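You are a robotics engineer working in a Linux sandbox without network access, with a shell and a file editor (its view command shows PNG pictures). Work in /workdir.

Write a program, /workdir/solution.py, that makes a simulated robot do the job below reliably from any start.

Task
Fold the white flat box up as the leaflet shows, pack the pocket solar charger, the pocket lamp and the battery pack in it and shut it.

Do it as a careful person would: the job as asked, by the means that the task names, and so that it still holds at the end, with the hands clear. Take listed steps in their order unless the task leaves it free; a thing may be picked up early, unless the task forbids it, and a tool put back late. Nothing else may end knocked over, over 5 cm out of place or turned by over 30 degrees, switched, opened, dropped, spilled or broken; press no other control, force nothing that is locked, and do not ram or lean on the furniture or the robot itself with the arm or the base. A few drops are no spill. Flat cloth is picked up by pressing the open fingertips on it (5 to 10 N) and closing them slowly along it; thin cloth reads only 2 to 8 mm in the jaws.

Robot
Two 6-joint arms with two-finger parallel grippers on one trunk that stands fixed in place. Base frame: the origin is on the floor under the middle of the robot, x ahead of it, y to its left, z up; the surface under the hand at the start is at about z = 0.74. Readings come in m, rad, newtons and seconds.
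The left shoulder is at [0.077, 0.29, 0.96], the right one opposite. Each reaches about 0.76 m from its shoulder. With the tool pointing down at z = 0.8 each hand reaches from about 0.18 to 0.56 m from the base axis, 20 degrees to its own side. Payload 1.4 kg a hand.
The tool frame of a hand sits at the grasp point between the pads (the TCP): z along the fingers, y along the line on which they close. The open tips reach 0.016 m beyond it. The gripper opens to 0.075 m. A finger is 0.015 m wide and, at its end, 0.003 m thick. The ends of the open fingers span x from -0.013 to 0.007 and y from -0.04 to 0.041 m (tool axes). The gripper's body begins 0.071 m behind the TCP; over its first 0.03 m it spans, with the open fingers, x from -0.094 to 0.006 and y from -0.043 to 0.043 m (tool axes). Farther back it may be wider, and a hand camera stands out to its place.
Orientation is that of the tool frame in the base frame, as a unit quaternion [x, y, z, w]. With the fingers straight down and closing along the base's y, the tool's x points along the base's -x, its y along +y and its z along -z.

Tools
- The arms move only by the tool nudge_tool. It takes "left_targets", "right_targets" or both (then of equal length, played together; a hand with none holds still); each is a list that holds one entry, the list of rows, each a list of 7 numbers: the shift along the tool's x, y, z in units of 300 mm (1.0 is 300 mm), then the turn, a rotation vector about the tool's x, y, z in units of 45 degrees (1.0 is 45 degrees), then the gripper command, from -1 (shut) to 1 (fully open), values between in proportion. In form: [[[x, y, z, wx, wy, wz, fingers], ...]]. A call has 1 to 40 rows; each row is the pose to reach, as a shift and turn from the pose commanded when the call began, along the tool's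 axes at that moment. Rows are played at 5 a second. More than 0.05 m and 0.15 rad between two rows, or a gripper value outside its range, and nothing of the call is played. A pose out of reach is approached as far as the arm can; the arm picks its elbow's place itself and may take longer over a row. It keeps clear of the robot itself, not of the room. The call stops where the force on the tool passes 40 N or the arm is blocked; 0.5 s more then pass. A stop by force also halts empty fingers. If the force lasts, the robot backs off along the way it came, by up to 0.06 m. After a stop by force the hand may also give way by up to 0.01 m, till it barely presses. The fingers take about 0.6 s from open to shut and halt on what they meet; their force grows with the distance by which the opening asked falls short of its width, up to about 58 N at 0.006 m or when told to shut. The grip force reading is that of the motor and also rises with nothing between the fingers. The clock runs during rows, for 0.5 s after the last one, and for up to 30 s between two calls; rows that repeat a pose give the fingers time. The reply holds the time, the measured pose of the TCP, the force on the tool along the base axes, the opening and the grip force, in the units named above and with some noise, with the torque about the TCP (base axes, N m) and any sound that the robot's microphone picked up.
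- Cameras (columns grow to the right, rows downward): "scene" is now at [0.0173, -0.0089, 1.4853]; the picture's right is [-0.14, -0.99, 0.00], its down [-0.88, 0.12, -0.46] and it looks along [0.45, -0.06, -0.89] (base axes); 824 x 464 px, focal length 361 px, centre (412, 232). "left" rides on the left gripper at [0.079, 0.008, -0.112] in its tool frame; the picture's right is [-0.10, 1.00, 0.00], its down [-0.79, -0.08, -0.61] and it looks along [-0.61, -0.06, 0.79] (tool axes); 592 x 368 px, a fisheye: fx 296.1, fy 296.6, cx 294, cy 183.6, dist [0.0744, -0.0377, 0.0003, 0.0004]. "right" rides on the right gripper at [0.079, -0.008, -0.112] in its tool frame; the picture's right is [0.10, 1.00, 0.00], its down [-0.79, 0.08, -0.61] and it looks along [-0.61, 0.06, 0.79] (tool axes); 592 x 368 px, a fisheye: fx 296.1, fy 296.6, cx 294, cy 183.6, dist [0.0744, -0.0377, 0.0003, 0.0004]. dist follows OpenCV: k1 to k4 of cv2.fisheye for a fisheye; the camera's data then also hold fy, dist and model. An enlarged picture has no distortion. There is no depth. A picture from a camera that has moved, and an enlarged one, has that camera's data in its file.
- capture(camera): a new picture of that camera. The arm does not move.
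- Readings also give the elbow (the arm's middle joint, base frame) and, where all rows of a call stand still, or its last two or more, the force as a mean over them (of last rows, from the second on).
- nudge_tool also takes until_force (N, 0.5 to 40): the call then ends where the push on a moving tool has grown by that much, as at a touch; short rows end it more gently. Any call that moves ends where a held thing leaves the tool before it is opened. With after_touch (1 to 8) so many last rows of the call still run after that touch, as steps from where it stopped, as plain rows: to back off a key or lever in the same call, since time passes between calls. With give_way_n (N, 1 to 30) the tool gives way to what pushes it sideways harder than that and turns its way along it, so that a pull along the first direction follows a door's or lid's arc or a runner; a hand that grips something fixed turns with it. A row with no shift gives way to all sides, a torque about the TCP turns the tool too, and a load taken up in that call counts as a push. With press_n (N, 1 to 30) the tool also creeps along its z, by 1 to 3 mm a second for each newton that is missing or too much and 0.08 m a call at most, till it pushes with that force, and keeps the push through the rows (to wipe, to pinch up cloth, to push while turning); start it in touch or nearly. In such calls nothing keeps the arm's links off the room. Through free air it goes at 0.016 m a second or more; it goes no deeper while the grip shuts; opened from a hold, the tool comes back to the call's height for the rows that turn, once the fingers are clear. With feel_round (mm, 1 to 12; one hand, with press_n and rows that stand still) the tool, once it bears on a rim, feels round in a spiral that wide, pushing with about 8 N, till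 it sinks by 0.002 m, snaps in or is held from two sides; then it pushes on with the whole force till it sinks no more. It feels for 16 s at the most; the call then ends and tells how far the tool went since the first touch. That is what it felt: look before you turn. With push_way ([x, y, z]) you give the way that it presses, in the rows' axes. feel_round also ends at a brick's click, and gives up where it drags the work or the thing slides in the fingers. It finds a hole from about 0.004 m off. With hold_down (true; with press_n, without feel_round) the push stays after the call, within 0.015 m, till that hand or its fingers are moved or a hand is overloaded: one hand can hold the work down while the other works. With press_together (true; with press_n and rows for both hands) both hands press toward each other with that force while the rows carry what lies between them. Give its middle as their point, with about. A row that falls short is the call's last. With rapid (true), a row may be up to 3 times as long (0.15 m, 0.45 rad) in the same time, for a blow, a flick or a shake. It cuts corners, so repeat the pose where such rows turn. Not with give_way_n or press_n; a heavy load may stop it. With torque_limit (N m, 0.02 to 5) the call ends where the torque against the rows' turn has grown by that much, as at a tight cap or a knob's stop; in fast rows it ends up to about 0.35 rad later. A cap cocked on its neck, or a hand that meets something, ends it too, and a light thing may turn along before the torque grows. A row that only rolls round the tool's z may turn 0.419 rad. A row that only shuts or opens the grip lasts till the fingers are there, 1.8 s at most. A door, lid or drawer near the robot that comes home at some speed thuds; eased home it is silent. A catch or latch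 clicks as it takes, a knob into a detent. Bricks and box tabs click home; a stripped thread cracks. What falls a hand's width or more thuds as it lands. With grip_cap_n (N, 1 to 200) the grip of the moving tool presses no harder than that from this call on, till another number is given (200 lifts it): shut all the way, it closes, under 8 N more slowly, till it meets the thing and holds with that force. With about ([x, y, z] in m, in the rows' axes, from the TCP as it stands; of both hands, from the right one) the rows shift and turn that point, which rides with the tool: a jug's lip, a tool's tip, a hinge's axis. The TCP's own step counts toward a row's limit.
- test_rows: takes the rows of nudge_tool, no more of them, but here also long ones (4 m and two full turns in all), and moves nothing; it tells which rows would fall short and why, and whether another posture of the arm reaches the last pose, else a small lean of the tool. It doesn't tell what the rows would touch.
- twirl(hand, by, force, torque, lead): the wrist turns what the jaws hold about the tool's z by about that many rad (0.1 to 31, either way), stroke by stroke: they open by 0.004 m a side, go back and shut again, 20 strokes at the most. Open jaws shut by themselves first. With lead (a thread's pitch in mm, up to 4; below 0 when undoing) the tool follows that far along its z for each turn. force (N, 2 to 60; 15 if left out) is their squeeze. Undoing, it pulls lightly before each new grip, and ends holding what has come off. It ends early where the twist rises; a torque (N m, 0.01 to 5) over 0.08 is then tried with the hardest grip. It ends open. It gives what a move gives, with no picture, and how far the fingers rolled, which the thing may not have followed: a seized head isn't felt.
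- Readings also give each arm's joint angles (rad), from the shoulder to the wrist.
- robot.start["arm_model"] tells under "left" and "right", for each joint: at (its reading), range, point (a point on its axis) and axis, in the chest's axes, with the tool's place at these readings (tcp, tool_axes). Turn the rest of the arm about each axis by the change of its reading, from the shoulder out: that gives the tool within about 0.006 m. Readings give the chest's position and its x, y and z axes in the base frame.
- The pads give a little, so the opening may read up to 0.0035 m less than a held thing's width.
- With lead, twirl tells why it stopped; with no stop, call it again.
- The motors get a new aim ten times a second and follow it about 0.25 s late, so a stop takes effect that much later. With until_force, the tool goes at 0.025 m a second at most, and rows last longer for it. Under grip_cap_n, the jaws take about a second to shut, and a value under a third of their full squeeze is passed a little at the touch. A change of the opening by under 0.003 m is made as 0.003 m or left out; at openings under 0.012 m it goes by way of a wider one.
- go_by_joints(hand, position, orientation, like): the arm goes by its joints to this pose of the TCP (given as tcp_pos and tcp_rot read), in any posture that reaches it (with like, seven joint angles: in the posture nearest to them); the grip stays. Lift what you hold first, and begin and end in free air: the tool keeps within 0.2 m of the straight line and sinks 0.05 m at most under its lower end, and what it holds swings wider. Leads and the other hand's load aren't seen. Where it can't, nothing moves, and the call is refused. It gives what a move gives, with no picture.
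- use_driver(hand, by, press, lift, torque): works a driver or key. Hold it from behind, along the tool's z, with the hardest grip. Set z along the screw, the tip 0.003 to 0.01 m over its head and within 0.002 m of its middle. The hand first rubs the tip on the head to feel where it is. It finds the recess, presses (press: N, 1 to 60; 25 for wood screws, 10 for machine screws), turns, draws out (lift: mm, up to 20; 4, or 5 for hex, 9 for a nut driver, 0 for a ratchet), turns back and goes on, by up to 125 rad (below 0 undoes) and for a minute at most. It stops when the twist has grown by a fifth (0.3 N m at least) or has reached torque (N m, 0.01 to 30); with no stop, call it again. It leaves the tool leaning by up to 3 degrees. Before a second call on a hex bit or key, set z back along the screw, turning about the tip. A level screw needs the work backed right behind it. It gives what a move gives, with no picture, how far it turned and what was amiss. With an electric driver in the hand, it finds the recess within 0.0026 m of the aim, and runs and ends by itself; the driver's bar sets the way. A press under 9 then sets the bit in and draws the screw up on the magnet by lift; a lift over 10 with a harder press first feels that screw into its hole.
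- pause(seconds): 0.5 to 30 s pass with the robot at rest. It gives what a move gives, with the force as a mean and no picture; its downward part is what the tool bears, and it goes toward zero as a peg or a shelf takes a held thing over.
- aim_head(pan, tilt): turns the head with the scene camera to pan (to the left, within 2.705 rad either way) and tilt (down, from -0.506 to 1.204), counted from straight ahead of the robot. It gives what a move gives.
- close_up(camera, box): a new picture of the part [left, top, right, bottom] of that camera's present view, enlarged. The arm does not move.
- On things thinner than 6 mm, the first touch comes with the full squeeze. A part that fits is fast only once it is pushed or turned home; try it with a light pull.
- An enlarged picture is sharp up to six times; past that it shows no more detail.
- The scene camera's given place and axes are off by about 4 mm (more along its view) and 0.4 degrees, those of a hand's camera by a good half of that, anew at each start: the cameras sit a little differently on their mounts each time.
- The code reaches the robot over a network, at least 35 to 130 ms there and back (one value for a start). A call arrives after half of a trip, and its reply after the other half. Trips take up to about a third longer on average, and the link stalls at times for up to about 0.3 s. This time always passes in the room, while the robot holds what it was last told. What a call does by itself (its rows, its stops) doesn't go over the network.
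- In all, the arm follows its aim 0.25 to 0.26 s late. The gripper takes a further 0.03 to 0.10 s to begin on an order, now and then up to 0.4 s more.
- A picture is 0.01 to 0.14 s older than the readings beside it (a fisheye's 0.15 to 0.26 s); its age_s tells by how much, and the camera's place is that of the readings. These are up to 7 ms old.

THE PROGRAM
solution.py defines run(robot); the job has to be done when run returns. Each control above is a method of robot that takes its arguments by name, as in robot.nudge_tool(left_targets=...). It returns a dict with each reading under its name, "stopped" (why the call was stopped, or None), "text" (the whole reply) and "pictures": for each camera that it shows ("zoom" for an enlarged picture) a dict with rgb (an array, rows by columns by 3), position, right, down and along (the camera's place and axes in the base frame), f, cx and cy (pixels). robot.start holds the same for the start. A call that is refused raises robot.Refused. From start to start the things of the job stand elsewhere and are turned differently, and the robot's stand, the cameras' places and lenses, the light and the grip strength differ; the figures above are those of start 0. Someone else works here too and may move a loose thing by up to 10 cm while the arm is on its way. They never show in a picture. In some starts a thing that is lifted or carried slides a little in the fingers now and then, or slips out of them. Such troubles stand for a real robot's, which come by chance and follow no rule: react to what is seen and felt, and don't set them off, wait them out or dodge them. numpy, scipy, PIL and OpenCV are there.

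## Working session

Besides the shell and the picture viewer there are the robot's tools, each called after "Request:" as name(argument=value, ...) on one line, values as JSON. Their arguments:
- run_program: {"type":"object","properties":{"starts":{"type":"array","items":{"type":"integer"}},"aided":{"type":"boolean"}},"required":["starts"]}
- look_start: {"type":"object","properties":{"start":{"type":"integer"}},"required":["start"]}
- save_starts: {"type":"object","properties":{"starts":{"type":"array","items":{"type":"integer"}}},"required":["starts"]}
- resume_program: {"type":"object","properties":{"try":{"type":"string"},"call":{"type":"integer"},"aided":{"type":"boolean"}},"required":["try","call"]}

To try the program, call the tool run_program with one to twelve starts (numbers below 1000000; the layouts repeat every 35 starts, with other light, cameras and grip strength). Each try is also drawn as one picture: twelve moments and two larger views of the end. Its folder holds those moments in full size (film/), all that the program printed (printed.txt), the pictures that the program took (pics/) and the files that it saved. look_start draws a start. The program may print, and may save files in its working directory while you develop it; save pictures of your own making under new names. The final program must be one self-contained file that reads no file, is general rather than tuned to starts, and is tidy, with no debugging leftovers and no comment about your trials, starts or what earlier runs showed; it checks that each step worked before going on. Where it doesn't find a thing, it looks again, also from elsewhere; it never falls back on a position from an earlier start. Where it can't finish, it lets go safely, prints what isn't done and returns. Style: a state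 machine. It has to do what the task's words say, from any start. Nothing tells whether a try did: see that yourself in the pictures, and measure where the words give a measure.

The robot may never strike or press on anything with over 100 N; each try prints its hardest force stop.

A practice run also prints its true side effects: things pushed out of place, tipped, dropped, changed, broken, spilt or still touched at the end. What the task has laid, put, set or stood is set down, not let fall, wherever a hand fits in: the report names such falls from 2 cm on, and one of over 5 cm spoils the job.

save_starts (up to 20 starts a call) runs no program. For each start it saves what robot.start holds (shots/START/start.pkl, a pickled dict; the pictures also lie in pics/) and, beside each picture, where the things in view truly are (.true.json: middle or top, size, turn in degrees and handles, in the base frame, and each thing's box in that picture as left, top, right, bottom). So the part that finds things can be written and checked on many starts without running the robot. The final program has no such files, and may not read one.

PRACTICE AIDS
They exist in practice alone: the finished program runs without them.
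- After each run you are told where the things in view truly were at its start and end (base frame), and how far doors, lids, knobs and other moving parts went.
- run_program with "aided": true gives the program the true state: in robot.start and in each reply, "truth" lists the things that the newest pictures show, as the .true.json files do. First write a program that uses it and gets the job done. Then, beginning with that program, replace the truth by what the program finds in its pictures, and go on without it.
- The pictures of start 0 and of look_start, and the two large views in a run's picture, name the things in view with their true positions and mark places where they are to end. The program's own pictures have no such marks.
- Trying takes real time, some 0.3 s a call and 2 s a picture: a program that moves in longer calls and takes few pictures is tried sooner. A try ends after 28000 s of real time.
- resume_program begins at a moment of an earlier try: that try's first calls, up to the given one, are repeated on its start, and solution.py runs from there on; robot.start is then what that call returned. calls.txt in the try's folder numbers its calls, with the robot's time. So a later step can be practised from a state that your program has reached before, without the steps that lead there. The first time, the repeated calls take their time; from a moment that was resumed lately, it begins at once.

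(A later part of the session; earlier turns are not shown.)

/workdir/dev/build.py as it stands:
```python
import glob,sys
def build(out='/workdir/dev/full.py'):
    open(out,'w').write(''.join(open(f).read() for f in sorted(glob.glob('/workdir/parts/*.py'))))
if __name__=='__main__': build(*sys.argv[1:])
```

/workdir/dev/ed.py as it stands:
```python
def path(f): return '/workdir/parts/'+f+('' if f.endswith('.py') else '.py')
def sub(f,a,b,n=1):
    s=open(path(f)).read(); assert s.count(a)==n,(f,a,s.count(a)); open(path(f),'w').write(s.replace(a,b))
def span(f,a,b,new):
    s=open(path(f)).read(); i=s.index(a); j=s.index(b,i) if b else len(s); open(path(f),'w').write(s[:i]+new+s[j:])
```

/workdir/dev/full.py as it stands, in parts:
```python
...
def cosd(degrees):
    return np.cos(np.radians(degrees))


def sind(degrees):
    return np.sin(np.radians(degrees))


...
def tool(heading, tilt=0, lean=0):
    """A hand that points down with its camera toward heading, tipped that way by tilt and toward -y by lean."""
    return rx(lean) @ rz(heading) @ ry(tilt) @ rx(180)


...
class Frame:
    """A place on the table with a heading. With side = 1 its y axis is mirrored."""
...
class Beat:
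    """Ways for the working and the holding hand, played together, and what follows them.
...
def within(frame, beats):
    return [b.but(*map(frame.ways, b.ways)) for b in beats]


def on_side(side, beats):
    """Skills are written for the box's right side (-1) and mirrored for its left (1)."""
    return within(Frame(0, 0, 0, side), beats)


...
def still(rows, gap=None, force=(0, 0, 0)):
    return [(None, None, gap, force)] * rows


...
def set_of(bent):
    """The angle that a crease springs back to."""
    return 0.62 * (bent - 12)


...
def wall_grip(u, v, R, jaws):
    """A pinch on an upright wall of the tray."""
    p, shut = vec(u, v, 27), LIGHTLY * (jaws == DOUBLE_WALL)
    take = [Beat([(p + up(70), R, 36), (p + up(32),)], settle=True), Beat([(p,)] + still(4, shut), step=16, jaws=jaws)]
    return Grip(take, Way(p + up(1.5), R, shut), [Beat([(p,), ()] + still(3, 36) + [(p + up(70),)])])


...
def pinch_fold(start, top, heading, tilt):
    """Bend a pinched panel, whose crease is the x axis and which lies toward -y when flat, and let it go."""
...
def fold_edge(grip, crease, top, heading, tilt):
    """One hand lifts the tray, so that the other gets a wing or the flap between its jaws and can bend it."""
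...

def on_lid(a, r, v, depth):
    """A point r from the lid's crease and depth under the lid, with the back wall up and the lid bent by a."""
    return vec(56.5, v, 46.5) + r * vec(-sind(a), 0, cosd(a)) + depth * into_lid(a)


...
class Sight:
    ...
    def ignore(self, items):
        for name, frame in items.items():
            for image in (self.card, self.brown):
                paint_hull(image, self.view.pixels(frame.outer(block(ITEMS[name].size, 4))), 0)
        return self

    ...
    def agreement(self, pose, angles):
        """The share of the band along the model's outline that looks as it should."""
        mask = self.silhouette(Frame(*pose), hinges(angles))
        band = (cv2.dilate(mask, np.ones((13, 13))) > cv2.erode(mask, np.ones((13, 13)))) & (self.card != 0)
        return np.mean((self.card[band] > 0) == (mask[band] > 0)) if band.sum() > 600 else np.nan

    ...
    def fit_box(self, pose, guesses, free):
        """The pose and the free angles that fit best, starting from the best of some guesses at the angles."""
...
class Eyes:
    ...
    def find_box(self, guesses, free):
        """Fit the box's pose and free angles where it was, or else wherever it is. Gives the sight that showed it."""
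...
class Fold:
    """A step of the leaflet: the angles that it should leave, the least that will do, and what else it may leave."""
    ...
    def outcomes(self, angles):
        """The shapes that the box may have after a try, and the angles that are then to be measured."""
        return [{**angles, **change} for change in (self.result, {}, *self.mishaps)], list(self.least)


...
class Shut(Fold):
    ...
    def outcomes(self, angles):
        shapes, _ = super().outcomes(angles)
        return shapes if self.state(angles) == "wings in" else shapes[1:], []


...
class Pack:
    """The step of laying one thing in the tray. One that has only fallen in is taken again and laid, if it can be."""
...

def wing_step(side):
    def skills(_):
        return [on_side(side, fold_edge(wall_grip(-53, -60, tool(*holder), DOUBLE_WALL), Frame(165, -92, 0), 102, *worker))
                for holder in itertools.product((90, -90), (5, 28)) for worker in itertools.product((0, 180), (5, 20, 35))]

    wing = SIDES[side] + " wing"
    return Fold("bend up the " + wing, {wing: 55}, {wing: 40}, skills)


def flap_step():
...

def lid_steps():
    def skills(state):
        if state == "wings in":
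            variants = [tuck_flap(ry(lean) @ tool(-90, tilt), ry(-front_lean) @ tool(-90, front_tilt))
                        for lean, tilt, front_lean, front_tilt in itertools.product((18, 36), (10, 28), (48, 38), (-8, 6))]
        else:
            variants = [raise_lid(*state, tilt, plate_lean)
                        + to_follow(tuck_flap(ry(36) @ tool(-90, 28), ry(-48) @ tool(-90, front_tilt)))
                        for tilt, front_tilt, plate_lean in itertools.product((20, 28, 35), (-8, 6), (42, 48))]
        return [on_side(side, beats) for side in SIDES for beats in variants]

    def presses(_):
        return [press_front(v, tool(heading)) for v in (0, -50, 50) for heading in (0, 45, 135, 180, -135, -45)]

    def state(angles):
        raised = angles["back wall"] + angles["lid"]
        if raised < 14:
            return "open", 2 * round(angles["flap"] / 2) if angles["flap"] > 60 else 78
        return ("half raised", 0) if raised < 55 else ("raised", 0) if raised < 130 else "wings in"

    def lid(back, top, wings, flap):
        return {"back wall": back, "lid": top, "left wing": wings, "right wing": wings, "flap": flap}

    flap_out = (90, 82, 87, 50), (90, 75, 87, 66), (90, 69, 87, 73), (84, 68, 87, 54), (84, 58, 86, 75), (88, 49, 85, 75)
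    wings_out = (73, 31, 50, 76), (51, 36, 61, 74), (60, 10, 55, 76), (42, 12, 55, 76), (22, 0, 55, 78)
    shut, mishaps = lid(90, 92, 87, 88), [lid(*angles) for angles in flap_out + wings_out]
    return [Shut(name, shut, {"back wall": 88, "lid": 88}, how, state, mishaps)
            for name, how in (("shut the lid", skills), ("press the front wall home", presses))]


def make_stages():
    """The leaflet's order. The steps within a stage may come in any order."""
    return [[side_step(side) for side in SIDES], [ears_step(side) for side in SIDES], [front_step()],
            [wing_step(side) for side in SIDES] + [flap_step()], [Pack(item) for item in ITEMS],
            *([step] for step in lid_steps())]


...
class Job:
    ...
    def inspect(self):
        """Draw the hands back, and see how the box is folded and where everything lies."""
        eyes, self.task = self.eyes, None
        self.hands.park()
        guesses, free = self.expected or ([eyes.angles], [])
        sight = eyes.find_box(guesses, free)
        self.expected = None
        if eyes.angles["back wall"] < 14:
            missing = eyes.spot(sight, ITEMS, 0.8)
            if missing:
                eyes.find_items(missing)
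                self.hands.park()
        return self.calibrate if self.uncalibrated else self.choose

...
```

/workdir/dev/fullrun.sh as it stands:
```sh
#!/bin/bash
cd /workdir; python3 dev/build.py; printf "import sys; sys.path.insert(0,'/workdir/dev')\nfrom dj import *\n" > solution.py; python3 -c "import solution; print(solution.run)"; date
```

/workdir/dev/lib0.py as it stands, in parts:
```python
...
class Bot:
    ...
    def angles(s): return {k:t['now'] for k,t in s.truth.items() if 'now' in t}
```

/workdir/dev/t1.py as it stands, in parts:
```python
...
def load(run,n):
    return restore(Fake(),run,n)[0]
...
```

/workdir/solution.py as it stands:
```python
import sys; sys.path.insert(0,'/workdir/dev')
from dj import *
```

```bash
cd /workdir/dev; cat > t0.py <<'E'
from ed import *
sub('20_skills','''def on_lid(a, r, v, depth):''','''def fold_edge_again(crease, top, heading, tilt):
    """A wing or the flap that has sprung back too far still stands clear of the table, and is simply pinched."""
    R, along = tool(heading, tilt, 42), vec(0, -cosd(48), sind(48))
    return within(crease, [Beat([(70 * along + up(45), R, 28), (52 * along,)], settle=True),
                           Beat([(24 * along,)] + still(5, 0), step=10, jaws=(1, 16))]
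                  + pinch_fold(48, top, heading, tilt))


def on_lid(a, r, v, depth):''')
span('50_job','def wing_step(side):','def lid_steps():','''def edge_step(panel, side, crease, places, top, least):
    """Bend up a wing or the flap, while the other hand has the front wall at one of the places."""
    def skills(begun):
        workers = list(itertools.product((0, 180), (5, 20, 35)))
        grips = [wall_grip(-53, v, tool(heading, tilt), DOUBLE_WALL)
                 for v, heading, tilt in itertools.product(places, (90, -90), (5, 28))]
        variants = ([fold_edge_again(crease, top, *worker) for worker in workers] if begun else
                    [fold_edge(grip, crease, top, *worker) for grip in grips for worker in workers])
        return [on_side(side, beats) for beats in variants]

    result = {panel: round(set_of(top)) - 1}
    return Fold("bend up the " + panel, result, {panel: least}, skills, lambda angles: angles[panel] > 27)


def edge_steps():
    wings = [edge_step(name + " wing", side, Frame(165, -92, 0), [-60], 102, 49) for side, name in SIDES.items()]
    return wings + [edge_step("flap", -1, Frame(204.6, 0, 90), [-60, 60], 140, 64)]


''')
sub('50_job','''[wing_step(side) for side in SIDES] + [flap_step()], [Pack(item) for item in ITEMS],
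            *([step] for step in lid_steps())]''','''edge_steps(), [Pack(item) for item in ITEMS], *([step] for step in lid_steps())]''')
sub('50_job','''        """Draw the hands back, and see how the box is folded and where everything lies."""
''','''        """Draw the hands back, and see how the box is folded and where everything lies.

        If no expected shape fits, the next look measures every angle that the last fold may have changed.
        """
''')
sub('50_job','''        sight = eyes.find_box(guesses, free)
''','''        self.expected = self.expected and (guesses, list(self.step.result))
        sight = eyes.find_box(guesses, free)
''')
E
python3 t0.py; cd ..; bash dev/fullrun.sh; cd dev; ls ../runs/186_start253/pics | tail -150 | head -20; cat > t2.py <<'E'
from t1 import *
import json
from PIL import Image
j=load('186_start253',572); E=j.eyes
for st in make_stages()[3]: print(st.name,st.result,len(st.variants(False)),len(st.variants(True)))
def pic(f):
    d=json.load(open(f+'.json')); d['rgb']=np.array(Image.open(f+'.png').convert('RGB')); return d
step=j.stages[-2][0]; g,_=step.outcomes(E.angles)
for f in sorted(glob.glob('/workdir/runs/186_start253/pics/6[01]*_zoom.png'))[:4]:
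    s=E.sight(pic(f[:-4])).ignore(E.items); t=time.time()
    pose,ang=s.fit_box(E.box.pose,g,list(step.result)); print(f[-12:],pose,{k:round(ang[k]) for k in step.result},s.agreement(pose,ang),time.time()-t)
E
python3 t2.py
```

```text
<function run at 0x7f8406b77d80>
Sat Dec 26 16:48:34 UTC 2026
674_zoom.json
674_zoom.png
676_scene.json
676_scene.png
677_zoom.json
677_zoom.png
679_scene.json
679_scene.png
680_zoom.json
680_zoom.png
682_scene.json
682_scene.png
683_zoom.json
683_zoom.png
685_scene.json
685_scene.png
686_zoom.json
686_zoom.png
687_zoom.json
687_zoom.png
bend up the right wing {'right wing': 55} 48 12
bend up the left wing {'left wing': 55} 48 12
bend up the flap {'flap': 78} 96 12
613_zoom.png [387.  106.  -77.7] {'back wall': 56, 'lid': 33, 'left wing': 38, 'right wing': 54, 'flap': 89} 0.9545246052028046 0.8311476707458496
615_zoom.png [386.5 107.  -77.4] {'back wall': 51, 'lid': 39, 'left wing': 36, 'right wing': 59, 'flap': 89} 0.9424087123638694 0.8254034519195557
618_zoom.png [385.5 108.  -77.4] {'back wall': 51, 'lid': 39, 'left wing': 36, 'right wing': 58, 'flap': 88} 0.9463904964971063 0.7785351276397705
```

```bash
cd /workdir; cat parts/28_view.py parts/29_room.py parts/30_plan.py
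```

```text
# ---------------------------------------------------------------------------------------------------- the cameras

class View:
    """A picture and its camera."""

    def __init__(self, picture):
        self.rgb = picture["rgb"]
        self.place = np.array(picture["position"]) * 1000 - TABLE
        u, _, v = np.linalg.svd(np.c_[picture["right"], picture["down"], picture["along"]])
        self.axes = u @ v
        self.focal = vec(picture["f"], picture.get("fy", picture["f"]))
        self.centre = vec(picture["cx"], picture["cy"]) - 0.5
        self.fisheye = picture["dist"] if picture.get("model") == "fisheye" else None
        self.size = vec(*self.rgb.shape[1::-1])

    def at(self, place, axes):
        view = copy.copy(self)
        view.place, view.axes = place, axes
        return view

    def moved(self, by):
        return self.at(self.place + by[:3], turn(by[3:]) @ self.axes)

    def pixels(self, points):
        d = (points - self.place) @ self.axes
        if self.fisheye is None:
            return self.centre + self.focal * d[..., :2] / np.maximum(d[..., 2:], 1)
        r = np.linalg.norm(d[..., :2], axis=-1, keepdims=True)
        angle = np.minimum(np.arctan2(r, d[..., 2:]), 1.45)
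        return self.centre + self.focal * d[..., :2] * self.bend(angle) / (r + 1e-9)

    def bend(self, angle):
        return angle * np.polyval([*self.fisheye[::-1], 1], angle ** 2)

    def ground(self, pixels, height=0):
        """The places at a height over the table that the pixels show."""
        rays = (pixels - self.centre) / self.focal
        if self.fisheye is not None:
            bent, angles = np.linalg.norm(rays, axis=-1, keepdims=True) + 1e-9, np.linspace(0, 1.4, 50)
            rays = rays / bent * np.tan(np.interp(bent, self.bend(angles), angles))
        rays = np.insert(rays, 2, 1, -1) @ self.axes.T
        return self.place - rays * (self.place[2] - height) / np.minimum(rays[..., 2:], -0.05)

    def shade(self, points):
        """Where the points seem to lie on the table top."""
        return self.place + (points - self.place) * self.place[2] / (self.place[2] - points[..., 2:])

    def shows(self, pixels, border=4):
        return ((pixels > border) & (pixels < self.size - border)).all(-1)


def sample(image, pixels):
    rows = np.float32(pixels).reshape(len(pixels), -1, 2)
    values = cv2.remap(image, rows, None, cv2.INTER_LINEAR, borderMode=cv2.BORDER_REPLICATE)
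    return values.reshape(pixels.shape[:-1] + image.shape[2:])


def paint(image, pixels, value):
    cv2.fillPoly(image, [np.int32(np.round(np.clip(pixels, -9999, 9999) * 16))], value, shift=4)
    return image


def paint_hull(image, pixels, value):
    return paint(image, cv2.convexHull(np.float32(pixels)), value)


def blank_rim():
    """Points along the edge of the flat blank and its slots, with their outward normals."""
    shapes = [panel.outline for panel in PANELS.values()] + SLOTS
    card = np.zeros((1700, 2200), np.uint8)
    for shape in shapes:
        paint(card, (np.array(shape) + 170) * 5, int(shape not in SLOTS))
    rim = []
    for shape in map(np.array, shapes):
        for a, b in zip(shape, np.roll(shape, -1, 0)):
            n, across = int(np.linalg.norm(b - a) / 4), unit(b - a)[::-1] * (1, -1)
            for p, normal in itertools.product(np.linspace(a, b, 2 * n + 1)[1::2], (across, -across)):
                inside, *outside = sample(card, (p + 170 + np.outer((-1, 0.8, 2, 3, 4.2), normal)) * 5)
                if inside and not any(outside):
                    rim.append((*p, THICKNESS, *normal, 0))
    return np.hsplit(np.array(rim), 2)


RIM, RIM_NORMALS = blank_rim()


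def edge_offsets(grey, pixels, normals, reach):
    """How far along each normal the card's edge lies, and whether there is one."""
    steps, white = np.arange(-reach - 2, reach + 2.1, 0.5), np.percentile(grey, 97)
    profile = sample(grey, pixels[:, None] + normals[:, None] * steps[:, None])
    fall = (profile[:, :-4] - profile[:, 4:]) * (profile[:, :-4] > 0.54 * white)
    best = np.clip(np.argmax(fall * (1 - 0.3 * (steps[2:-2] / reach) ** 2), 1), 1, fall.shape[1] - 2)
    a, b, c = (fall[np.arange(len(best)), best + k] for k in (-1, 0, 1))
    return steps[best + 2] + 0.5 * np.clip(0.5 * (a - c) / np.minimum(a - 2 * b + c, -1e-3), -1, 1), b > 0.09 * white


def align(view, box, hidden, doubt, reaches, by=np.zeros(6)):
    """Move a camera until the blank's rim lies on its picture. Gives the move, its weight and the share that fits."""
    grey = cv2.GaussianBlur(np.float32(view.rgb.min(2)), (0, 0), 0.6)
    rim, outward = box.outer(RIM), RIM_NORMALS @ box.axes.T
    rim = rim - np.outer(((view.place - rim) * outward).sum(1) > 0, up(0.6 * THICKNESS))
    prior, steps = np.diag(np.repeat(doubt, 3) ** -2.0), np.repeat((0.1, 1e-4), 3)
    for reach in reaches:
        now = view.moved(by)
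        pixels = now.pixels(rim)
        normals = (now.pixels(rim + np.cross(up(1), outward)) - pixels)[:, ::-1] * (-1, 1)
        normals /= np.linalg.norm(normals, axis=1, keepdims=True) + 1e-9
        offsets, found = edge_offsets(grey, pixels, normals, reach)
        seen = view.shows(pixels) & (sample(hidden, pixels) == 0)
        J = np.array([((view.moved(by + d).pixels(rim) - pixels) * normals).sum(1) for d in np.diag(steps)]).T / steps
        change = np.zeros(6)
        for slack in (3, 3, 3, 1, 1, 1, 1, 1):
            miss = offsets - J @ change
            weights = (seen & found) / (1 + (miss / max(0.25 * slack * reach, 0.4)) ** 2) ** 2
            weight = J.T @ (J * weights[:, None])
            change = np.linalg.solve(weight + prior, J.T @ (weights * offsets) - prior @ by)
        by = by + change
    return by, weight + prior, (seen & found & (abs(miss) < 1)).sum() / max(seen.sum(), 0.3 * len(rim))


class Calibration:
    """Learns the errors of one arm's readings from its camera's pictures of the flat blank."""

    DOUBT = np.r_[np.radians((1, 1.5, 1.5, 3, 3, 3)), 12, 12, 8, np.radians((1, 1, 1)), 2, 2, 2.5, np.radians((.3, .3, .3))]
    SCATTER = np.r_[0.7, 0.7, 0.7, np.radians((0.2, 0.2, 0.2))]
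    OWN_FINGERS = vec((9, -7, 2), (9, 7, 2), (9, 48, -85), (9, -48, -85), (-15, -7, 2), (-15, 7, 2), (-60, 30, -45), (-60, -30, -45))

    def __init__(self, arm, picture):
        view = View(picture)
        self.arm, self.sightings, self.tables = arm, [], []
        self.lens = view.at(arm.read_R.T @ (view.place - arm.read_p) - TIP, arm.read_R.T @ view.axes)
        corners = self.lens.pixels(self.OWN_FINGERS)
        corners = np.r_[corners, corners * (1, 0) + (0, view.size[1])]
        self.hidden = paint_hull(np.zeros(view.rgb.shape[:2], np.uint8), corners, 1)

    def camera(self, q, errors):
        p, R = self.arm.true_tip(q, errors)
        return p + R @ (self.lens.place + errors[12:15]), R @ turn(errors[15:]) @ self.lens.axes

    def miss(self, q, errors, place, axes):
        p, R = self.camera(q, errors)
        return np.r_[p - place, turn_of(R @ axes.T)]

    def forget(self):
        self.sightings, self.tables = [], []
        self.adopt(np.zeros(18))

    def adopt(self, errors):
        self.arm.errors = errors
        self.arm.aim = Way(*self.arm.true_tip(self.arm.q), *self.arm.aim[2:])

    def poses(self, box, room, other, count=9):
        """Poses that show much of the blank and together tell the most about the errors, nearest first."""
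        draw, arm = np.random.default_rng(0).uniform, self.arm
        p = box.origin + draw((-250, -330, 80), (200, 330, 170), (12000, 3))
        R = Rotation.from_euler("XZY", draw((-45, 0, -15), (45, 360, 45), p.shape), True).as_matrix() @ rx(180)
        q, joints, corners = arm.posture(p, R)
        balls = arm.balls(p, R, 0, corners)
        good = np.flatnonzero((joints > 6) & (room.clearance(balls) > 35) & (balls[..., 2].min(1) > 60))
        good = good[apart(balls[good], other) > 50]
        rim = (box.outer(RIM[::8]) - p[good, None]) @ R[good]
        pixels = self.lens.pixels(rim)
        seen = self.lens.shows(pixels, 15) & (sample(self.hidden, pixels) == 0)
        good = good[np.argsort(-(seen * np.minimum(1, 330 / np.linalg.norm(rim - self.lens.place, axis=-1)) ** 2).sum(1))[:120]]
        slopes = {i: np.array([self.miss(q[i], e, *self.camera(q[i], np.zeros(18))) for e in np.diag(self.DOUBT / 100)])
                  * 100 / self.SCATTER for i in good}
        known, chosen = np.eye(18), []
        while slopes and len(chosen) < count:
            chosen.append(max(slopes, key=lambda i: np.linalg.slogdet(known + slopes[i] @ slopes[i].T)[1]))
            slope = slopes.pop(chosen[-1])
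            known += slope @ slope.T
        here = arm.q
        while chosen:
            i = min(chosen, key=lambda i: abs(q[i] - here).max())
            here = q[i]
            chosen.remove(i)
            yield Way(p[i], R[i], 0)

    def view(self, picture):
        """The picture from where the camera truly was, and the joints' readings at that time."""
        view = View(picture)
        R = view.axes @ self.lens.axes.T
        q = self.arm.inverse(view.place - R @ (self.lens.place + TIP), R, self.arm.read_q)[0]
        return view.at(*self.camera(q, self.arm.errors)), q

    def add(self, picture, box):
        view, q = self.view(picture)
        turns = itertools.product((0, -0.07, 0.07), (0, -0.07, 0.07)) if len(self.sightings) < 3 else [(0, 0)]
        fits = [align(view, box, self.hidden, (30, 0.15), (30, 22, 15, 10, 6, 4, 2.5, 2),
                      np.r_[0, 0, 0, view.axes[:, :2] @ start]) for start in turns]
        by, weight, share = max(fits, key=lambda fit: fit[2])
        if share > 0.45:
            view, spread = view.moved(by), np.linalg.inv(weight) + np.diag(self.SCATTER ** 2)
            self.sightings.append((q, view.place, view.axes, np.linalg.inv(np.linalg.cholesky(spread))))
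            self.adopt(optimize.least_squares(self.misses, self.arm.errors / self.DOUBT, loss="soft_l1").x * self.DOUBT)
            self.tables.append(colours(view, box)[0])

    def misses(self, scaled):
        return np.concatenate([scaled] + [whiten @ self.miss(q, scaled * self.DOUBT, place, axes)
                                          for q, place, axes, whiten in self.sightings])


# ---------------------------------------------------------------------------------------------------- the room

CELL, CORNER = 5, vec(-100, -1000)
PLAN = np.stack(np.meshgrid(np.arange(-100, 1000, CELL), np.arange(-1000, 600, CELL), 0.0, indexing="ij"), -1)[:, :, 0]
PLATFORM = vec((170, -410, 125), (170, 410, 125), (-200, 410, 125), (-200, -410, 125))


def cells(points):
    """Places as pixels of a picture of the table from above."""
    return (points[..., 1::-1] - CORNER[::-1]) / CELL


def lookup(field, points):
    i = np.clip(np.int32((points[..., :2] - CORNER) / CELL + 0.5), 0, np.array(field.shape[:2]) - 1)
    return field[i[..., 0], i[..., 1]]


def empty_plan():
    return np.zeros(PLAN.shape[:2], np.uint8)


def distance_from(mask):
    return cv2.distanceTransform(np.uint8(mask == 0), cv2.DIST_L2, 5) * CELL


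def tones(rgb, blur=0.8):
    """The logarithm of the brightness, and how much bluer than red each pixel is."""
    r, g, b = np.moveaxis(np.log(cv2.GaussianBlur(np.float32(rgb), (0, 0), blur) + 8), -1, 0)
    return np.stack([(r + g + b) / 3, b - r], -1)


class Room:
    """The table top, and the things on and behind it that must not be touched."""

    LAYER, TALLEST = 20, 280

    def __init__(self, sights, loose):
        bare = np.any([sight.bare_table() for sight in sights], 0)
        eye, movable = sights[0].view, empty_plan()
        self.in_view = distance_from(~sights[0].in_view())
        for shape in loose:
            paint_hull(movable, cells(eye.shade(shape)), 1)
        movable = distance_from(movable) < 13
        covered = paint_hull(empty_plan(), cells(eye.shade(PLATFORM)), 1) > 0
        solid = ndimage.binary_opening(bare, np.ones((4, 4)))
        labels, _ = ndimage.label(solid | movable)
        hull = cv2.convexHull(np.float32(PLAN[solid & np.isin(labels, labels[movable])][:, :2]))[:, 0]
        top = paint(empty_plan(), cells(hull), 1)
        self.inside = distance_from(1 - top) - distance_from(top)
        behind = np.zeros_like(bare)
        for a, b in zip(hull, np.roll(hull, -1, 0)):
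            outward = unit(b - a)[::-1] * (1, -1)
            if outward @ unit(a + b) > 0.75 and np.linalg.norm(b - a) > 60:
                behind |= (PLAN[..., :2] - a) @ outward > 0
        bare = ndimage.binary_dilation(bare) | movable | covered
        self.taken = column = ~bare & ((self.inside > 12) | behind)
        layers = []
        for z in range(0, 2 * self.TALLEST, self.LAYER):
            layers.append(column & (z <= self.TALLEST))
            column = column & ~lookup(bare, eye.shade(PLAN + up(z + self.LAYER / 2)))
        self.space = ndimage.distance_transform_edt(~np.stack(layers, -1), (CELL, CELL, self.LAYER)).astype(np.float32)

    def distance(self, points):
        i = np.clip(np.int32((points - (*CORNER, 0)) / (CELL, CELL, self.LAYER) + 0.5), 0, np.array(self.space.shape) - 1)
        return self.space[i[..., 0], i[..., 1], i[..., 2]]

    def clearance(self, balls, push=0):
        """The room that an arm has to the things, the robot's platform and the table."""
        balls, radii = balls[..., :Arm.BELOW_ELBOW, :], Arm.RADII[:Arm.BELOW_ELBOW]
        platform = np.linalg.norm(np.maximum(balls[..., ::2] - PLATFORM[0, ::2], 0), axis=-1) - 2 * push
        room = (np.minimum(platform, self.distance(balls)) - radii).min(-1)
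        return np.minimum(room, 2 * ((balls[..., 2] - radii)[..., Arm.FINGERS:Arm.HAND].min(-1) - 3))


# ---------------------------------------------------------------------------------------------------- the planning

def solid(points, radii=0):
    """Balls as rows of x, y, z and radius."""
    return np.c_[points, np.broadcast_to(radii, len(points))]


class Task:
    """A skill given to one hand, with the poses that stand for it when places are compared."""

    def __init__(self, beats, worker, grip=None):
        self.beats, self.worker, self.grip, self.failures = beats, worker, grip, 0
        self.hands = (worker, OTHER[worker])
        self.poses, self.pairs = ([], []), set()
        last, index = [Way(), Way()], [None, None]
        for beat in beats:
            for i in range(max(map(len, beat.ways))):
                for role, ways in enumerate(beat.ways):
                    if i < len(ways):
                        last[role] = follow(last[role], ways[i])
                        index[role] = self.keep(role, last[role])
                if None not in index:
                    self.pairs.add(tuple(index))
            if beat.leave:
                index[0 if beat.ways[0] else 1] = None
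        self.balls = np.concatenate([solid(Arm.hand(*way[:3]), Arm.RADII[:Arm.HAND]) for way in sum(self.poses, [])])

    def keep(self, role, way):
        for i, known in enumerate(self.poses[role]):
< truncated lines 308-340 >
...lse space) / 2

        def between_arms(a, b):
            return apart(figure(0, self.poses[0][a]), figure(1, self.poses[1][b])) / 2 - 3

        everyone = [(role, way) for role in (0, 1) for way in self.poses[role]]
        for test, cases in ((joints, [case for k in range(4) for case in everyone[k::4]]), (elbow_room, everyone),
                            (between_arms, self.pairs)):
            for case in cases:
                if len(alive):
                    ease[alive] = np.minimum(ease[alive], test(*case))
                    alive = alive[ease[alive] > least]
        return ease - 4 * self.failures


def tasks_of(skills):
    return [Task(beats, hand) for beats in skills for hand in HANDS]


def grip_tasks(grips):
    return [Task(grip.take + grip.let, hand, grip) for grip in grips for hand in HANDS]


@functools.lru_cache(None)
def lifts(name, tilts=(0, 15, 30), headings=(0, 180), skews=(None,)):
    return grip_tasks([item_grip(ITEMS[name].size, *how) for how in itertools.product(tilts, headings, skews)])


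def box_grips(angles):
    """The ways to hold the box in its present shape. A raised lid is in the way of all."""
    if angles["back wall"] > 55:
        return []
    standing = [side for side, name in SIDES.items() if angles[name + " side"] > 68]
    flat = [side for side, name in SIDES.items() if angles[name + " side"] < 14]
    return side_grips(standing) + ear_grips(flat) + (front_grips() if angles["front wall"] > 80 else [])


def grid(*axes):
    return np.stack(np.meshgrid(*axes, indexing="ij"), -1).astype(float)


def swept(shapes, balls=()):
    """The distance of each cell of the plan from some outlines and balls."""
    mask = empty_plan()
    for shape in shapes:
        paint_hull(mask, cells(shape), 1)
    for ball in balls:
        cv2.circle(mask, tuple(np.int32(cells(ball[:3]).round()).tolist()), int(round(ball[3] / CELL)), 1, -1)
    return distance_from(mask)


class Planner:
    """Chooses skills, places for the box with the hauls that lead there, and places for things in the way."""

    ENOUGH, GOOD = 1.5, 5
    TAKE, STEP_SERVED, THING_IN_THE_WAY = 9, 22, 25
    SHIFT_GRIPS = (((0, 15, 30, -15, 42), (0, 180)), ((36, 46, 53), (0, 180), (0, -14, 14)),
                   ((46, 53), (0, 180), (-27, 27)), ((36, 44, 50, 52, 54), (90, 270), (0, -2, 2)))

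    def __init__(self, arms, eyes):
        self.arms, self.eyes, self.room = arms, eyes, eyes.room
        self.stuck, self.cornered = set(), False

    def ease(self, task, places, least=0):
        return task.ease(self.arms, self.room, np.atleast_2d(places), least)

    def best_ease(self, tasks, places):
        ease = np.zeros(len(places))
        for task in tasks:
            poor = np.flatnonzero(ease < 2 * self.GOOD)
            if len(poor):
                ease[poor] = np.maximum(ease[poor], self.ease(task, places[poor], self.GOOD - 2))
        return ease

    def things(self):
        """The outlines of the things that still lie on the table."""
        return {name: frame.outer(block(ITEMS[name].size)) for name, frame in self.eyes.items.items()
                if not self.eyes.in_tray(frame) and not self.eyes.on_lid(frame)}

    def touched(self, task, frame):
        return [name for name, points in self.things().items() if task.gap_to(frame.pose, points)[0] < 5]

    def pick(self, tasks, frame):
        """The best of some tasks at one place, or None. A box that can no longer be hauled leaves little choice."""
        least = self.ENOUGH if box_grips(self.eyes.angles) else -15
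        rated = [(ease, self.touched(task, frame), task) for task in tasks for ease in self.ease(task, frame.pose, least)
                 if ease > least]
        rated = [(min(ease, 14) + ease / 10 - 7 * len(names), task) for ease, names, task in rated
                 if self.stuck.isdisjoint(names)]
        return max(rated, key=lambda r: r[0])[1] if rated else None

    def margins(self, places):
        """How far the box keeps from other things and from the platform, and its middle from the table's edge."""
        points = placed(places, footprint(self.eyes.angles))
        middle = placed(places, [(u, v, 0) for u in (-20, 95) for v in (-55, 55)])
        return np.stack([self.room.distance(points).min(1) - 16, points[..., 0].min(1) - 175,
                         lookup(self.room.inside, middle).min(1) - 15], -1)

    def crowding(self, places, margin, names=ITEMS):
        """How many of some things lie within a margin of the box."""
        middle = Frame(450, -200, 0)
        near = swept([middle.outer(outline) for outline in outlines(self.eyes.angles).values()]) < margin
        count, spin = np.zeros(len(places)), spins(places)
        for points in [points for name, points in self.things().items() if name in names]:
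            count += lookup(near, middle.outer((points[::2] - (places * (1, 1, 0))[:, None]) @ spin)).any(1)
        return count

    def haul_costs(self, mesh, start, grips):
        """Seconds to each place of a mesh, and the way back from it. Layer 0 is the box let go, the others held."""
        places, size = mesh.reshape(-1, 3), mesh[..., 0].size
        margins = self.margins(places)
        allowed = np.flatnonzero((margins >= np.minimum(margins[start] - 3, 0)).all(1))
        toll, index = np.zeros(size), np.arange(size).reshape(mesh.shape[:3])
        toll[allowed] = (3 * self.crowding(places[allowed], 10) + 40 * self.crowding(places[allowed], 10, self.stuck)
                         - np.minimum(margins[allowed], 0).sum(1) / 10)
        edges = [([start], [start], [1])]
        for layer, task in enumerate(grips, 1):
            ease = np.zeros(size)
            ease[allowed] = self.ease(task, places[allowed])
            held = np.flatnonzero(ease > self.ENOUGH)
            strain = np.maximum(2 * self.GOOD - ease, 0)
            if not len(held):
                continue
            touches = task.gap_to(places[held], np.concatenate([[up(-99)], *self.things().values()])) < 5
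            cost = self.TAKE + strain[held] + self.THING_IN_THE_WAY * touches + max(task.grip.slant() - 30, 0)
            edges.append((held, held + layer * size, cost))
            for shift in list(itertools.product((-1, 0, 1), repeat=3))[:13]:
                beside = np.roll(index, shift, (0, 1, 2)).ravel()[held]
                ok = (ease[beside] > self.ENOUGH) & (abs(places[beside] - places[held])[:, :2].max(1) < 21)
                a, b = held[ok], beside[ok]
                cost = np.linalg.norm(vec(0.2, 0.2, 0.35) * shift) + (toll + strain / 10)[[a, b]].mean(0)
                edges.append((a + layer * size, b + layer * size, cost))
        a, b, cost = map(np.concatenate, zip(*edges))
        graph = sparse.csr_matrix((cost, (a, b)), shape=[size * (len(grips) + 1)] * 2)
        cost, back = dijkstra(graph, directed=False, indices=start, return_predecessors=True)
        return cost[:size] - np.minimum(margins, 0).sum(1), back

    def hauls(self, stages):
        """Hauls to a place that serves the first stage, and as many of the next as pays. Gives them and the tasks.

        A stage is a list of steps in free order, and a step a list of tasks to choose from.
        """
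        pose, grips = self.eyes.box.pose, grip_tasks(box_grips(self.eyes.angles))
        mesh = grid(np.arange(220, 640, 20) + (pose[0] + 10) % 20 - 10, np.arange(-460, 260, 20) + (pose[1] + 10) % 20 - 10,
                    np.arange(-180, 180, 10) + (pose[2] + 180) % 10)
        places = mesh.reshape(-1, 3)
        start = np.linalg.norm(places - pose, axis=1).argmin()
        cost, back = self.haul_costs(mesh, start, grips)
        cost[start] = np.inf
        alive = np.flatnonzero(np.isfinite(cost))
        for margin, names in ((30, ITEMS), (30, self.stuck), (70, self.stuck), (110, self.stuck), (150, self.stuck)):
            cost[alive] += self.THING_IN_THE_WAY * self.crowding(places[alive], margin, names)
        worth = np.full(len(places), -np.inf)
        for k, stage in enumerate(stages):
            eases = np.array([self.best_ease(tasks, places[alive]) for tasks in stage])
            served = eases > self.GOOD - 2
            gain = (served * (self.STEP_SERVED / len(stage) ** 0.5 - 2.5 * np.maximum(2 * self.GOOD - eases, 0))).sum(0)
            worth[alive] = worth[alive] + gain if k else np.where(served.any(0), gain - cost[alive], -np.inf)
            alive = alive[served.all(0)]
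            if not len(alive):
                break
        if not np.isfinite(worth.max()):
            self.cornered = True
            raise Trouble("no place for the box is within reach")
        nodes = [worth.argmax()]
        while nodes[0] != start:
            nodes.insert(0, back[nodes[0]])
        legs = [(grips[layer - 1], places[np.array(list(leg)) % len(places)])
                for layer, leg in itertools.groupby(nodes, lambda node: node // len(places)) if layer]
        end = Frame(*places[nodes[-1]])
        return legs, [task for stage in stages[:2] for tasks in stage for task in [self.pick(tasks, end)] if task]

    def sweep(self, legs, tasks, frame):
        """The distance of each cell from what some hauls, and then some tasks, pass over."""
        frames = [frame] + [Frame(*pose) for _, path in legs for pose in fine_path(path)]
        balls = [task.low_balls(Frame(*path[end])) for task, path in legs for end in (0, -1)]
        balls += [task.low_balls(frames[-1]) for task in tasks]
        shapes = [f.outer(outline) for f in frames for outline in outlines(self.eyes.angles).values()]
        return swept(shapes, np.concatenate(balls) if balls else ())

    def in_the_way(self, legs, tasks):
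        """The things that the first of some hauls, or else the first of some tasks, would touch."""
        there = self.sweep([], [], self.eyes.box)
        if not legs:
            return (self.touched(tasks[0], self.eyes.box)
                    + [name for name, points in self.things().items() if lookup(there, points).min() == 0]
                    + [name for name, frame in self.eyes.items.items() if self.eyes.on_lid(frame)])
        task, path = legs[0]
        passed, end = self.sweep(legs[:1], [], self.eyes.box), self.sweep([], [], Frame(*path[-1]))
        return [name for name, points in self.things().items()
                if lookup(passed, points).min() < min(9, lookup(there, points).min() - 2) or lookup(end, points).min() < 15
                or name in self.touched(task, self.eyes.box)]

    def clutter(self, name):
        """Points on the other things and on the box's raised panels."""
        card = self.eyes.box.outer(footprint(self.eyes.angles))
        return np.concatenate([card[card[:, 2] > 8]] + [frame.outer(block(ITEMS[other].size))
                                                        for other, frame in self.eyes.items.items() if other != name])

    def takes(self, name, tasks):
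        """Those of some grips that can take a thing where it lies, each with its ease."""
        frame, clutter = self.eyes.items[name], self.clutter(name)
        rated = [(min(self.ease(task, frame.pose)[0], 2 * task.gap_to(frame.pose, clutter)[0] + 8), task) for task in tasks]
        return [(ease, task) for ease, task in rated if ease >= self.ENOUGH]

    def far_things(self):
        """The things that lie where neither hand could lift them."""
        return [name for name in self.things()
                if all(self.ease(task, self.eyes.items[name].pose)[0] < self.ENOUGH + 1 for task in lifts(name))]

    def freedom(self, name, places):
        """For many places: the room to spare for a thing that is to lie on the table, in view and clear of all else."""
        others = swept([self.eyes.box.outer(o) for o in outlines(self.eyes.angles).values()]
                       + [points for n, points in self.things().items() if n != name])
        points = placed(places, block(ITEMS[name].size))
        return np.min([lookup(self.room.inside, points) - 26, lookup(self.room.in_view, points) - 12,
                       self.room.distance(points) - 25, lookup(others, points) - 24], 0).min(1)

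    def handiness(self, name, places):
        """For many places: the ease with which a thing would be lifted there."""
        handy, clutter = np.zeros(len(places)), self.clutter(name)
        for task in lifts(name):
            ease = self.ease(task, places) - task.grip.slant() / 10
            better = np.flatnonzero(ease > np.minimum(handy, 8) + 0.5)
            better = better[task.gap_to(places[better], clutter) > 6] if len(better) else better
            handy[better] = ease[better]
        return handy

    def places_aside(self, name, keep_clear):
        """Handy places on the table where a thing would be out of the way, and what each is worth."""
        places = grid(np.arange(220, 700, 20), np.arange(-640, 340, 20), np.arange(-180, 180, 30)).reshape(-1, 3)
        places = places[self.freedom(name, places) > 0]
        clear = lookup(keep_clear, placed(places, block(ITEMS[name].size))).min(1)
        handy = self.handiness(name, places)
        far = np.linalg.norm(places[:, :2] - self.eyes.items[name].pose[:2], axis=1)
        worth = (np.minimum(clear, 60) + 5 * np.minimum(handy, 8) - far / 20
                 + np.minimum(np.linalg.norm(places[:, :2] - (420, -40), axis=1), 400) / 5)
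        usable = (handy > 2) & (clear > 16)
        return places[usable], worth[usable]

    def shift(self, name, legs, tasks):
        """A grip and a better place for a thing, or None. Where the table has no room it rides on the hauled lid."""
        box, clutter = self.eyes.box, self.clutter(name)
        choices = [self.places_aside(name, self.sweep(legs, tasks, box))]
        if legs and name in self.things():
            seat = box.outer((115, 1.25 * ITEMS[name].slot, 0))
            choices.append((seat + vec(up(0), up(180)) + up(box.pose[2]), 0))
        for (places, worth), grips in itertools.product(choices, self.SHIFT_GRIPS):
            takes, ratings = self.takes(name, lifts(name, *grips)) if len(places) else [], []
            for ease, task in takes:
                ease = np.minimum(self.ease(task, places), ease)
                possible = (ease > self.ENOUGH) & (task.gap_to(places, clutter) > 3)
                ratings.append(np.where(possible, worth + 3 * np.minimum(ease, 8) - task.grip.slant() / 3, -np.inf))
            if np.isfinite(ratings).any():
                take, place = np.unravel_index(np.argmax(ratings), np.shape(ratings))
                return takes[take][1], Frame(*places[place])
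        self.stuck.add(name)


def fine_path(path):
    """The poses of a haul, with its corners rounded and at most five degrees between them."""
    path = np.c_[path[:, :2], np.degrees(np.unwrap(np.radians(path[:, 2])))]
    middles = (path[:-1] + path[1:]) / 2
    corners = (middles[:-1] + 2 * path[1:-1] + middles[1:]) / 4
    return np.array([path[0], *(pose for pair in zip(middles, [*corners, path[-1]]) for pose in pair)])
```

```bash
cd /workdir; printf "import sys; sys.path.insert(0,'/workdir/dev')\nfrom dj import *\ndef run(robot): resume('186_start253',380)(robot)\n" > solution.py
```

```text
(no output)
```

Request:
resume_program(try="186_start253", call=380, aided=true)

```text
start 253: the program ran to its end; ended at 1180 s after 195 calls; force stops 0; side effects: none; picture: runs/187_start253/film.png
truly, at the start (base frame, m): white flat box middle [0.376, -0.032, 0.741], turned -157.0 degrees; pocket solar charger middle [0.495, 0.146, 0.748], turned 69.0 degrees; white flat box inside top [0.376, -0.033, 0.743], turned -157.0 degrees; pocket lamp middle [0.345, 0.189, 0.749], turned 14.0 degrees; battery pack middle [0.622, 0.161, 0.749], turned -71.0 degrees; white flat box right back ear middle [0.298, -0.151, 0.741], turned to 0.0 degrees (shut 90.0, open 0.0); white flat box right side middle [0.266, -0.079, 0.741], turned to 0.0 degrees (shut 90.0, open 0.0); white flat box back wall middle [0.407, -0.105, 0.741], turned to -0.0 degrees (shut 90.0, open 0.0); white flat box right lid wing middle [0.338, -0.218, 0.741], turned to 0.0 degrees (shut 90.0, open 0.0); white flat box inner wall middle [0.324, 0.088, 0.741], turned to -0.0 degrees (shut 90.0, open 0.0); white flat box right front ear middle [0.234, -0.004, 0.741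], turned to -0.0 degrees (shut 90.0, open 0.0); white flat box lid middle [0.437, -0.173, 0.741], turned to -0.0 degrees (shut 90.0, open 0.0); white flat box front wall middle [0.344, 0.041, 0.741], turned to -0.0 degrees (shut 90.0, open 0.0); white flat box wall top middle [0.334, 0.065, 0.741], turned to -0.0 degrees (shut 90.0, open 0.0); white flat box left front ear middle [0.453, 0.09, 0.741], turned to -0.0 degrees (shut 90.0, open 0.0); white flat box lid flap middle [0.464, -0.237, 0.741], turned to 0.0 degrees (shut 90.0, open 0.0)
truly, at the end (base frame, m): white flat box middle [0.386, 0.065, 0.741], turned -159.0 degrees; pocket solar charger middle [0.339, 0.042, 0.751], turned 22.0 degrees; white flat box inside top [0.387, 0.064, 0.743], turned -159.0 degrees; pocket lamp middle [0.396, 0.065, 0.752], turned -158.0 degrees; battery pack middle [0.44, 0.084, 0.752], turned -160.0 degrees; red plug middle [0.277, -0.732, 0.746], turned 0.0 degrees; green plug middle [0.307, -0.797, 0.746], turned 0.0 degrees; white flat box wall top middle [0.367, 0.115, 0.786], turned to 92.4 degrees (shut 90.0, open 0.0); white flat box front wall middle [0.366, 0.118, 0.764], turned to 89.4 degrees (shut 90.0, open 0.0); box leaflet middle [0.642, -0.437, 0.873], turned -90.0 degrees; white flat box inner wall middle [0.368, 0.112, 0.764], turned to 86.7 degrees (shut 90.0, open 0.0); white flat box lid flap middle [0.37, 0.108, 0.767], turned to 86.4 degrees (shut 90.0, open 0.0)
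truly, parts that move: white flat box right back ear turns from 90 (shut) to 0 (open) degrees: 0 at the start, -22.3 to 151.1 on the way, 89.8 at the end; white flat box right side turns from 90 (shut) to 0 (open) degrees: 0 at the start, -0.2 to 144.1 on the way, 89.4 at the end; white flat box back wall turns from 90 (shut) to 0 (open) degrees: -0 at the start, -3.3 to 90.6 on the way, 87.4 at the end; white flat box right lid wing turns from 90 (shut) to 0 (open) degrees: 0 at the start, 0 to 101.6 on the way, 87.5 at the end; white flat box inner wall turns from 90 (shut) to 0 (open) degrees: -0 at the start, -0 to 95.3 on the way, 86.7 at the end; white flat box right front ear turns from 90 (shut) to 0 (open) degrees: -0 at the start, -22.3 to 152.1 on the way, 89.6 at the end; white flat box lid turns from 90 (shut) to 0 (open) degrees: -0 at the start, -1.5 to 93.2 on the way, 93.2 at the end; white flat box front wall turns from 90 (shut) to 0 (open) degrees: -0 at the start, -0 to 91.2 on the way, 89.4 at the end
lw/r20 [lw55] Sl30:b(380,200) f/l11 [fl79] Hl(384,65,-64) rw/r10 [rw54] sc/l20 l/r18 bp/l20 l/r5 [bw84 lid58/53 fl75] l/r6 [bw90 lid92 fl88] wh/l20 [bw90 lid92 fl88] The box is folded, packed and shut.
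t1176
```

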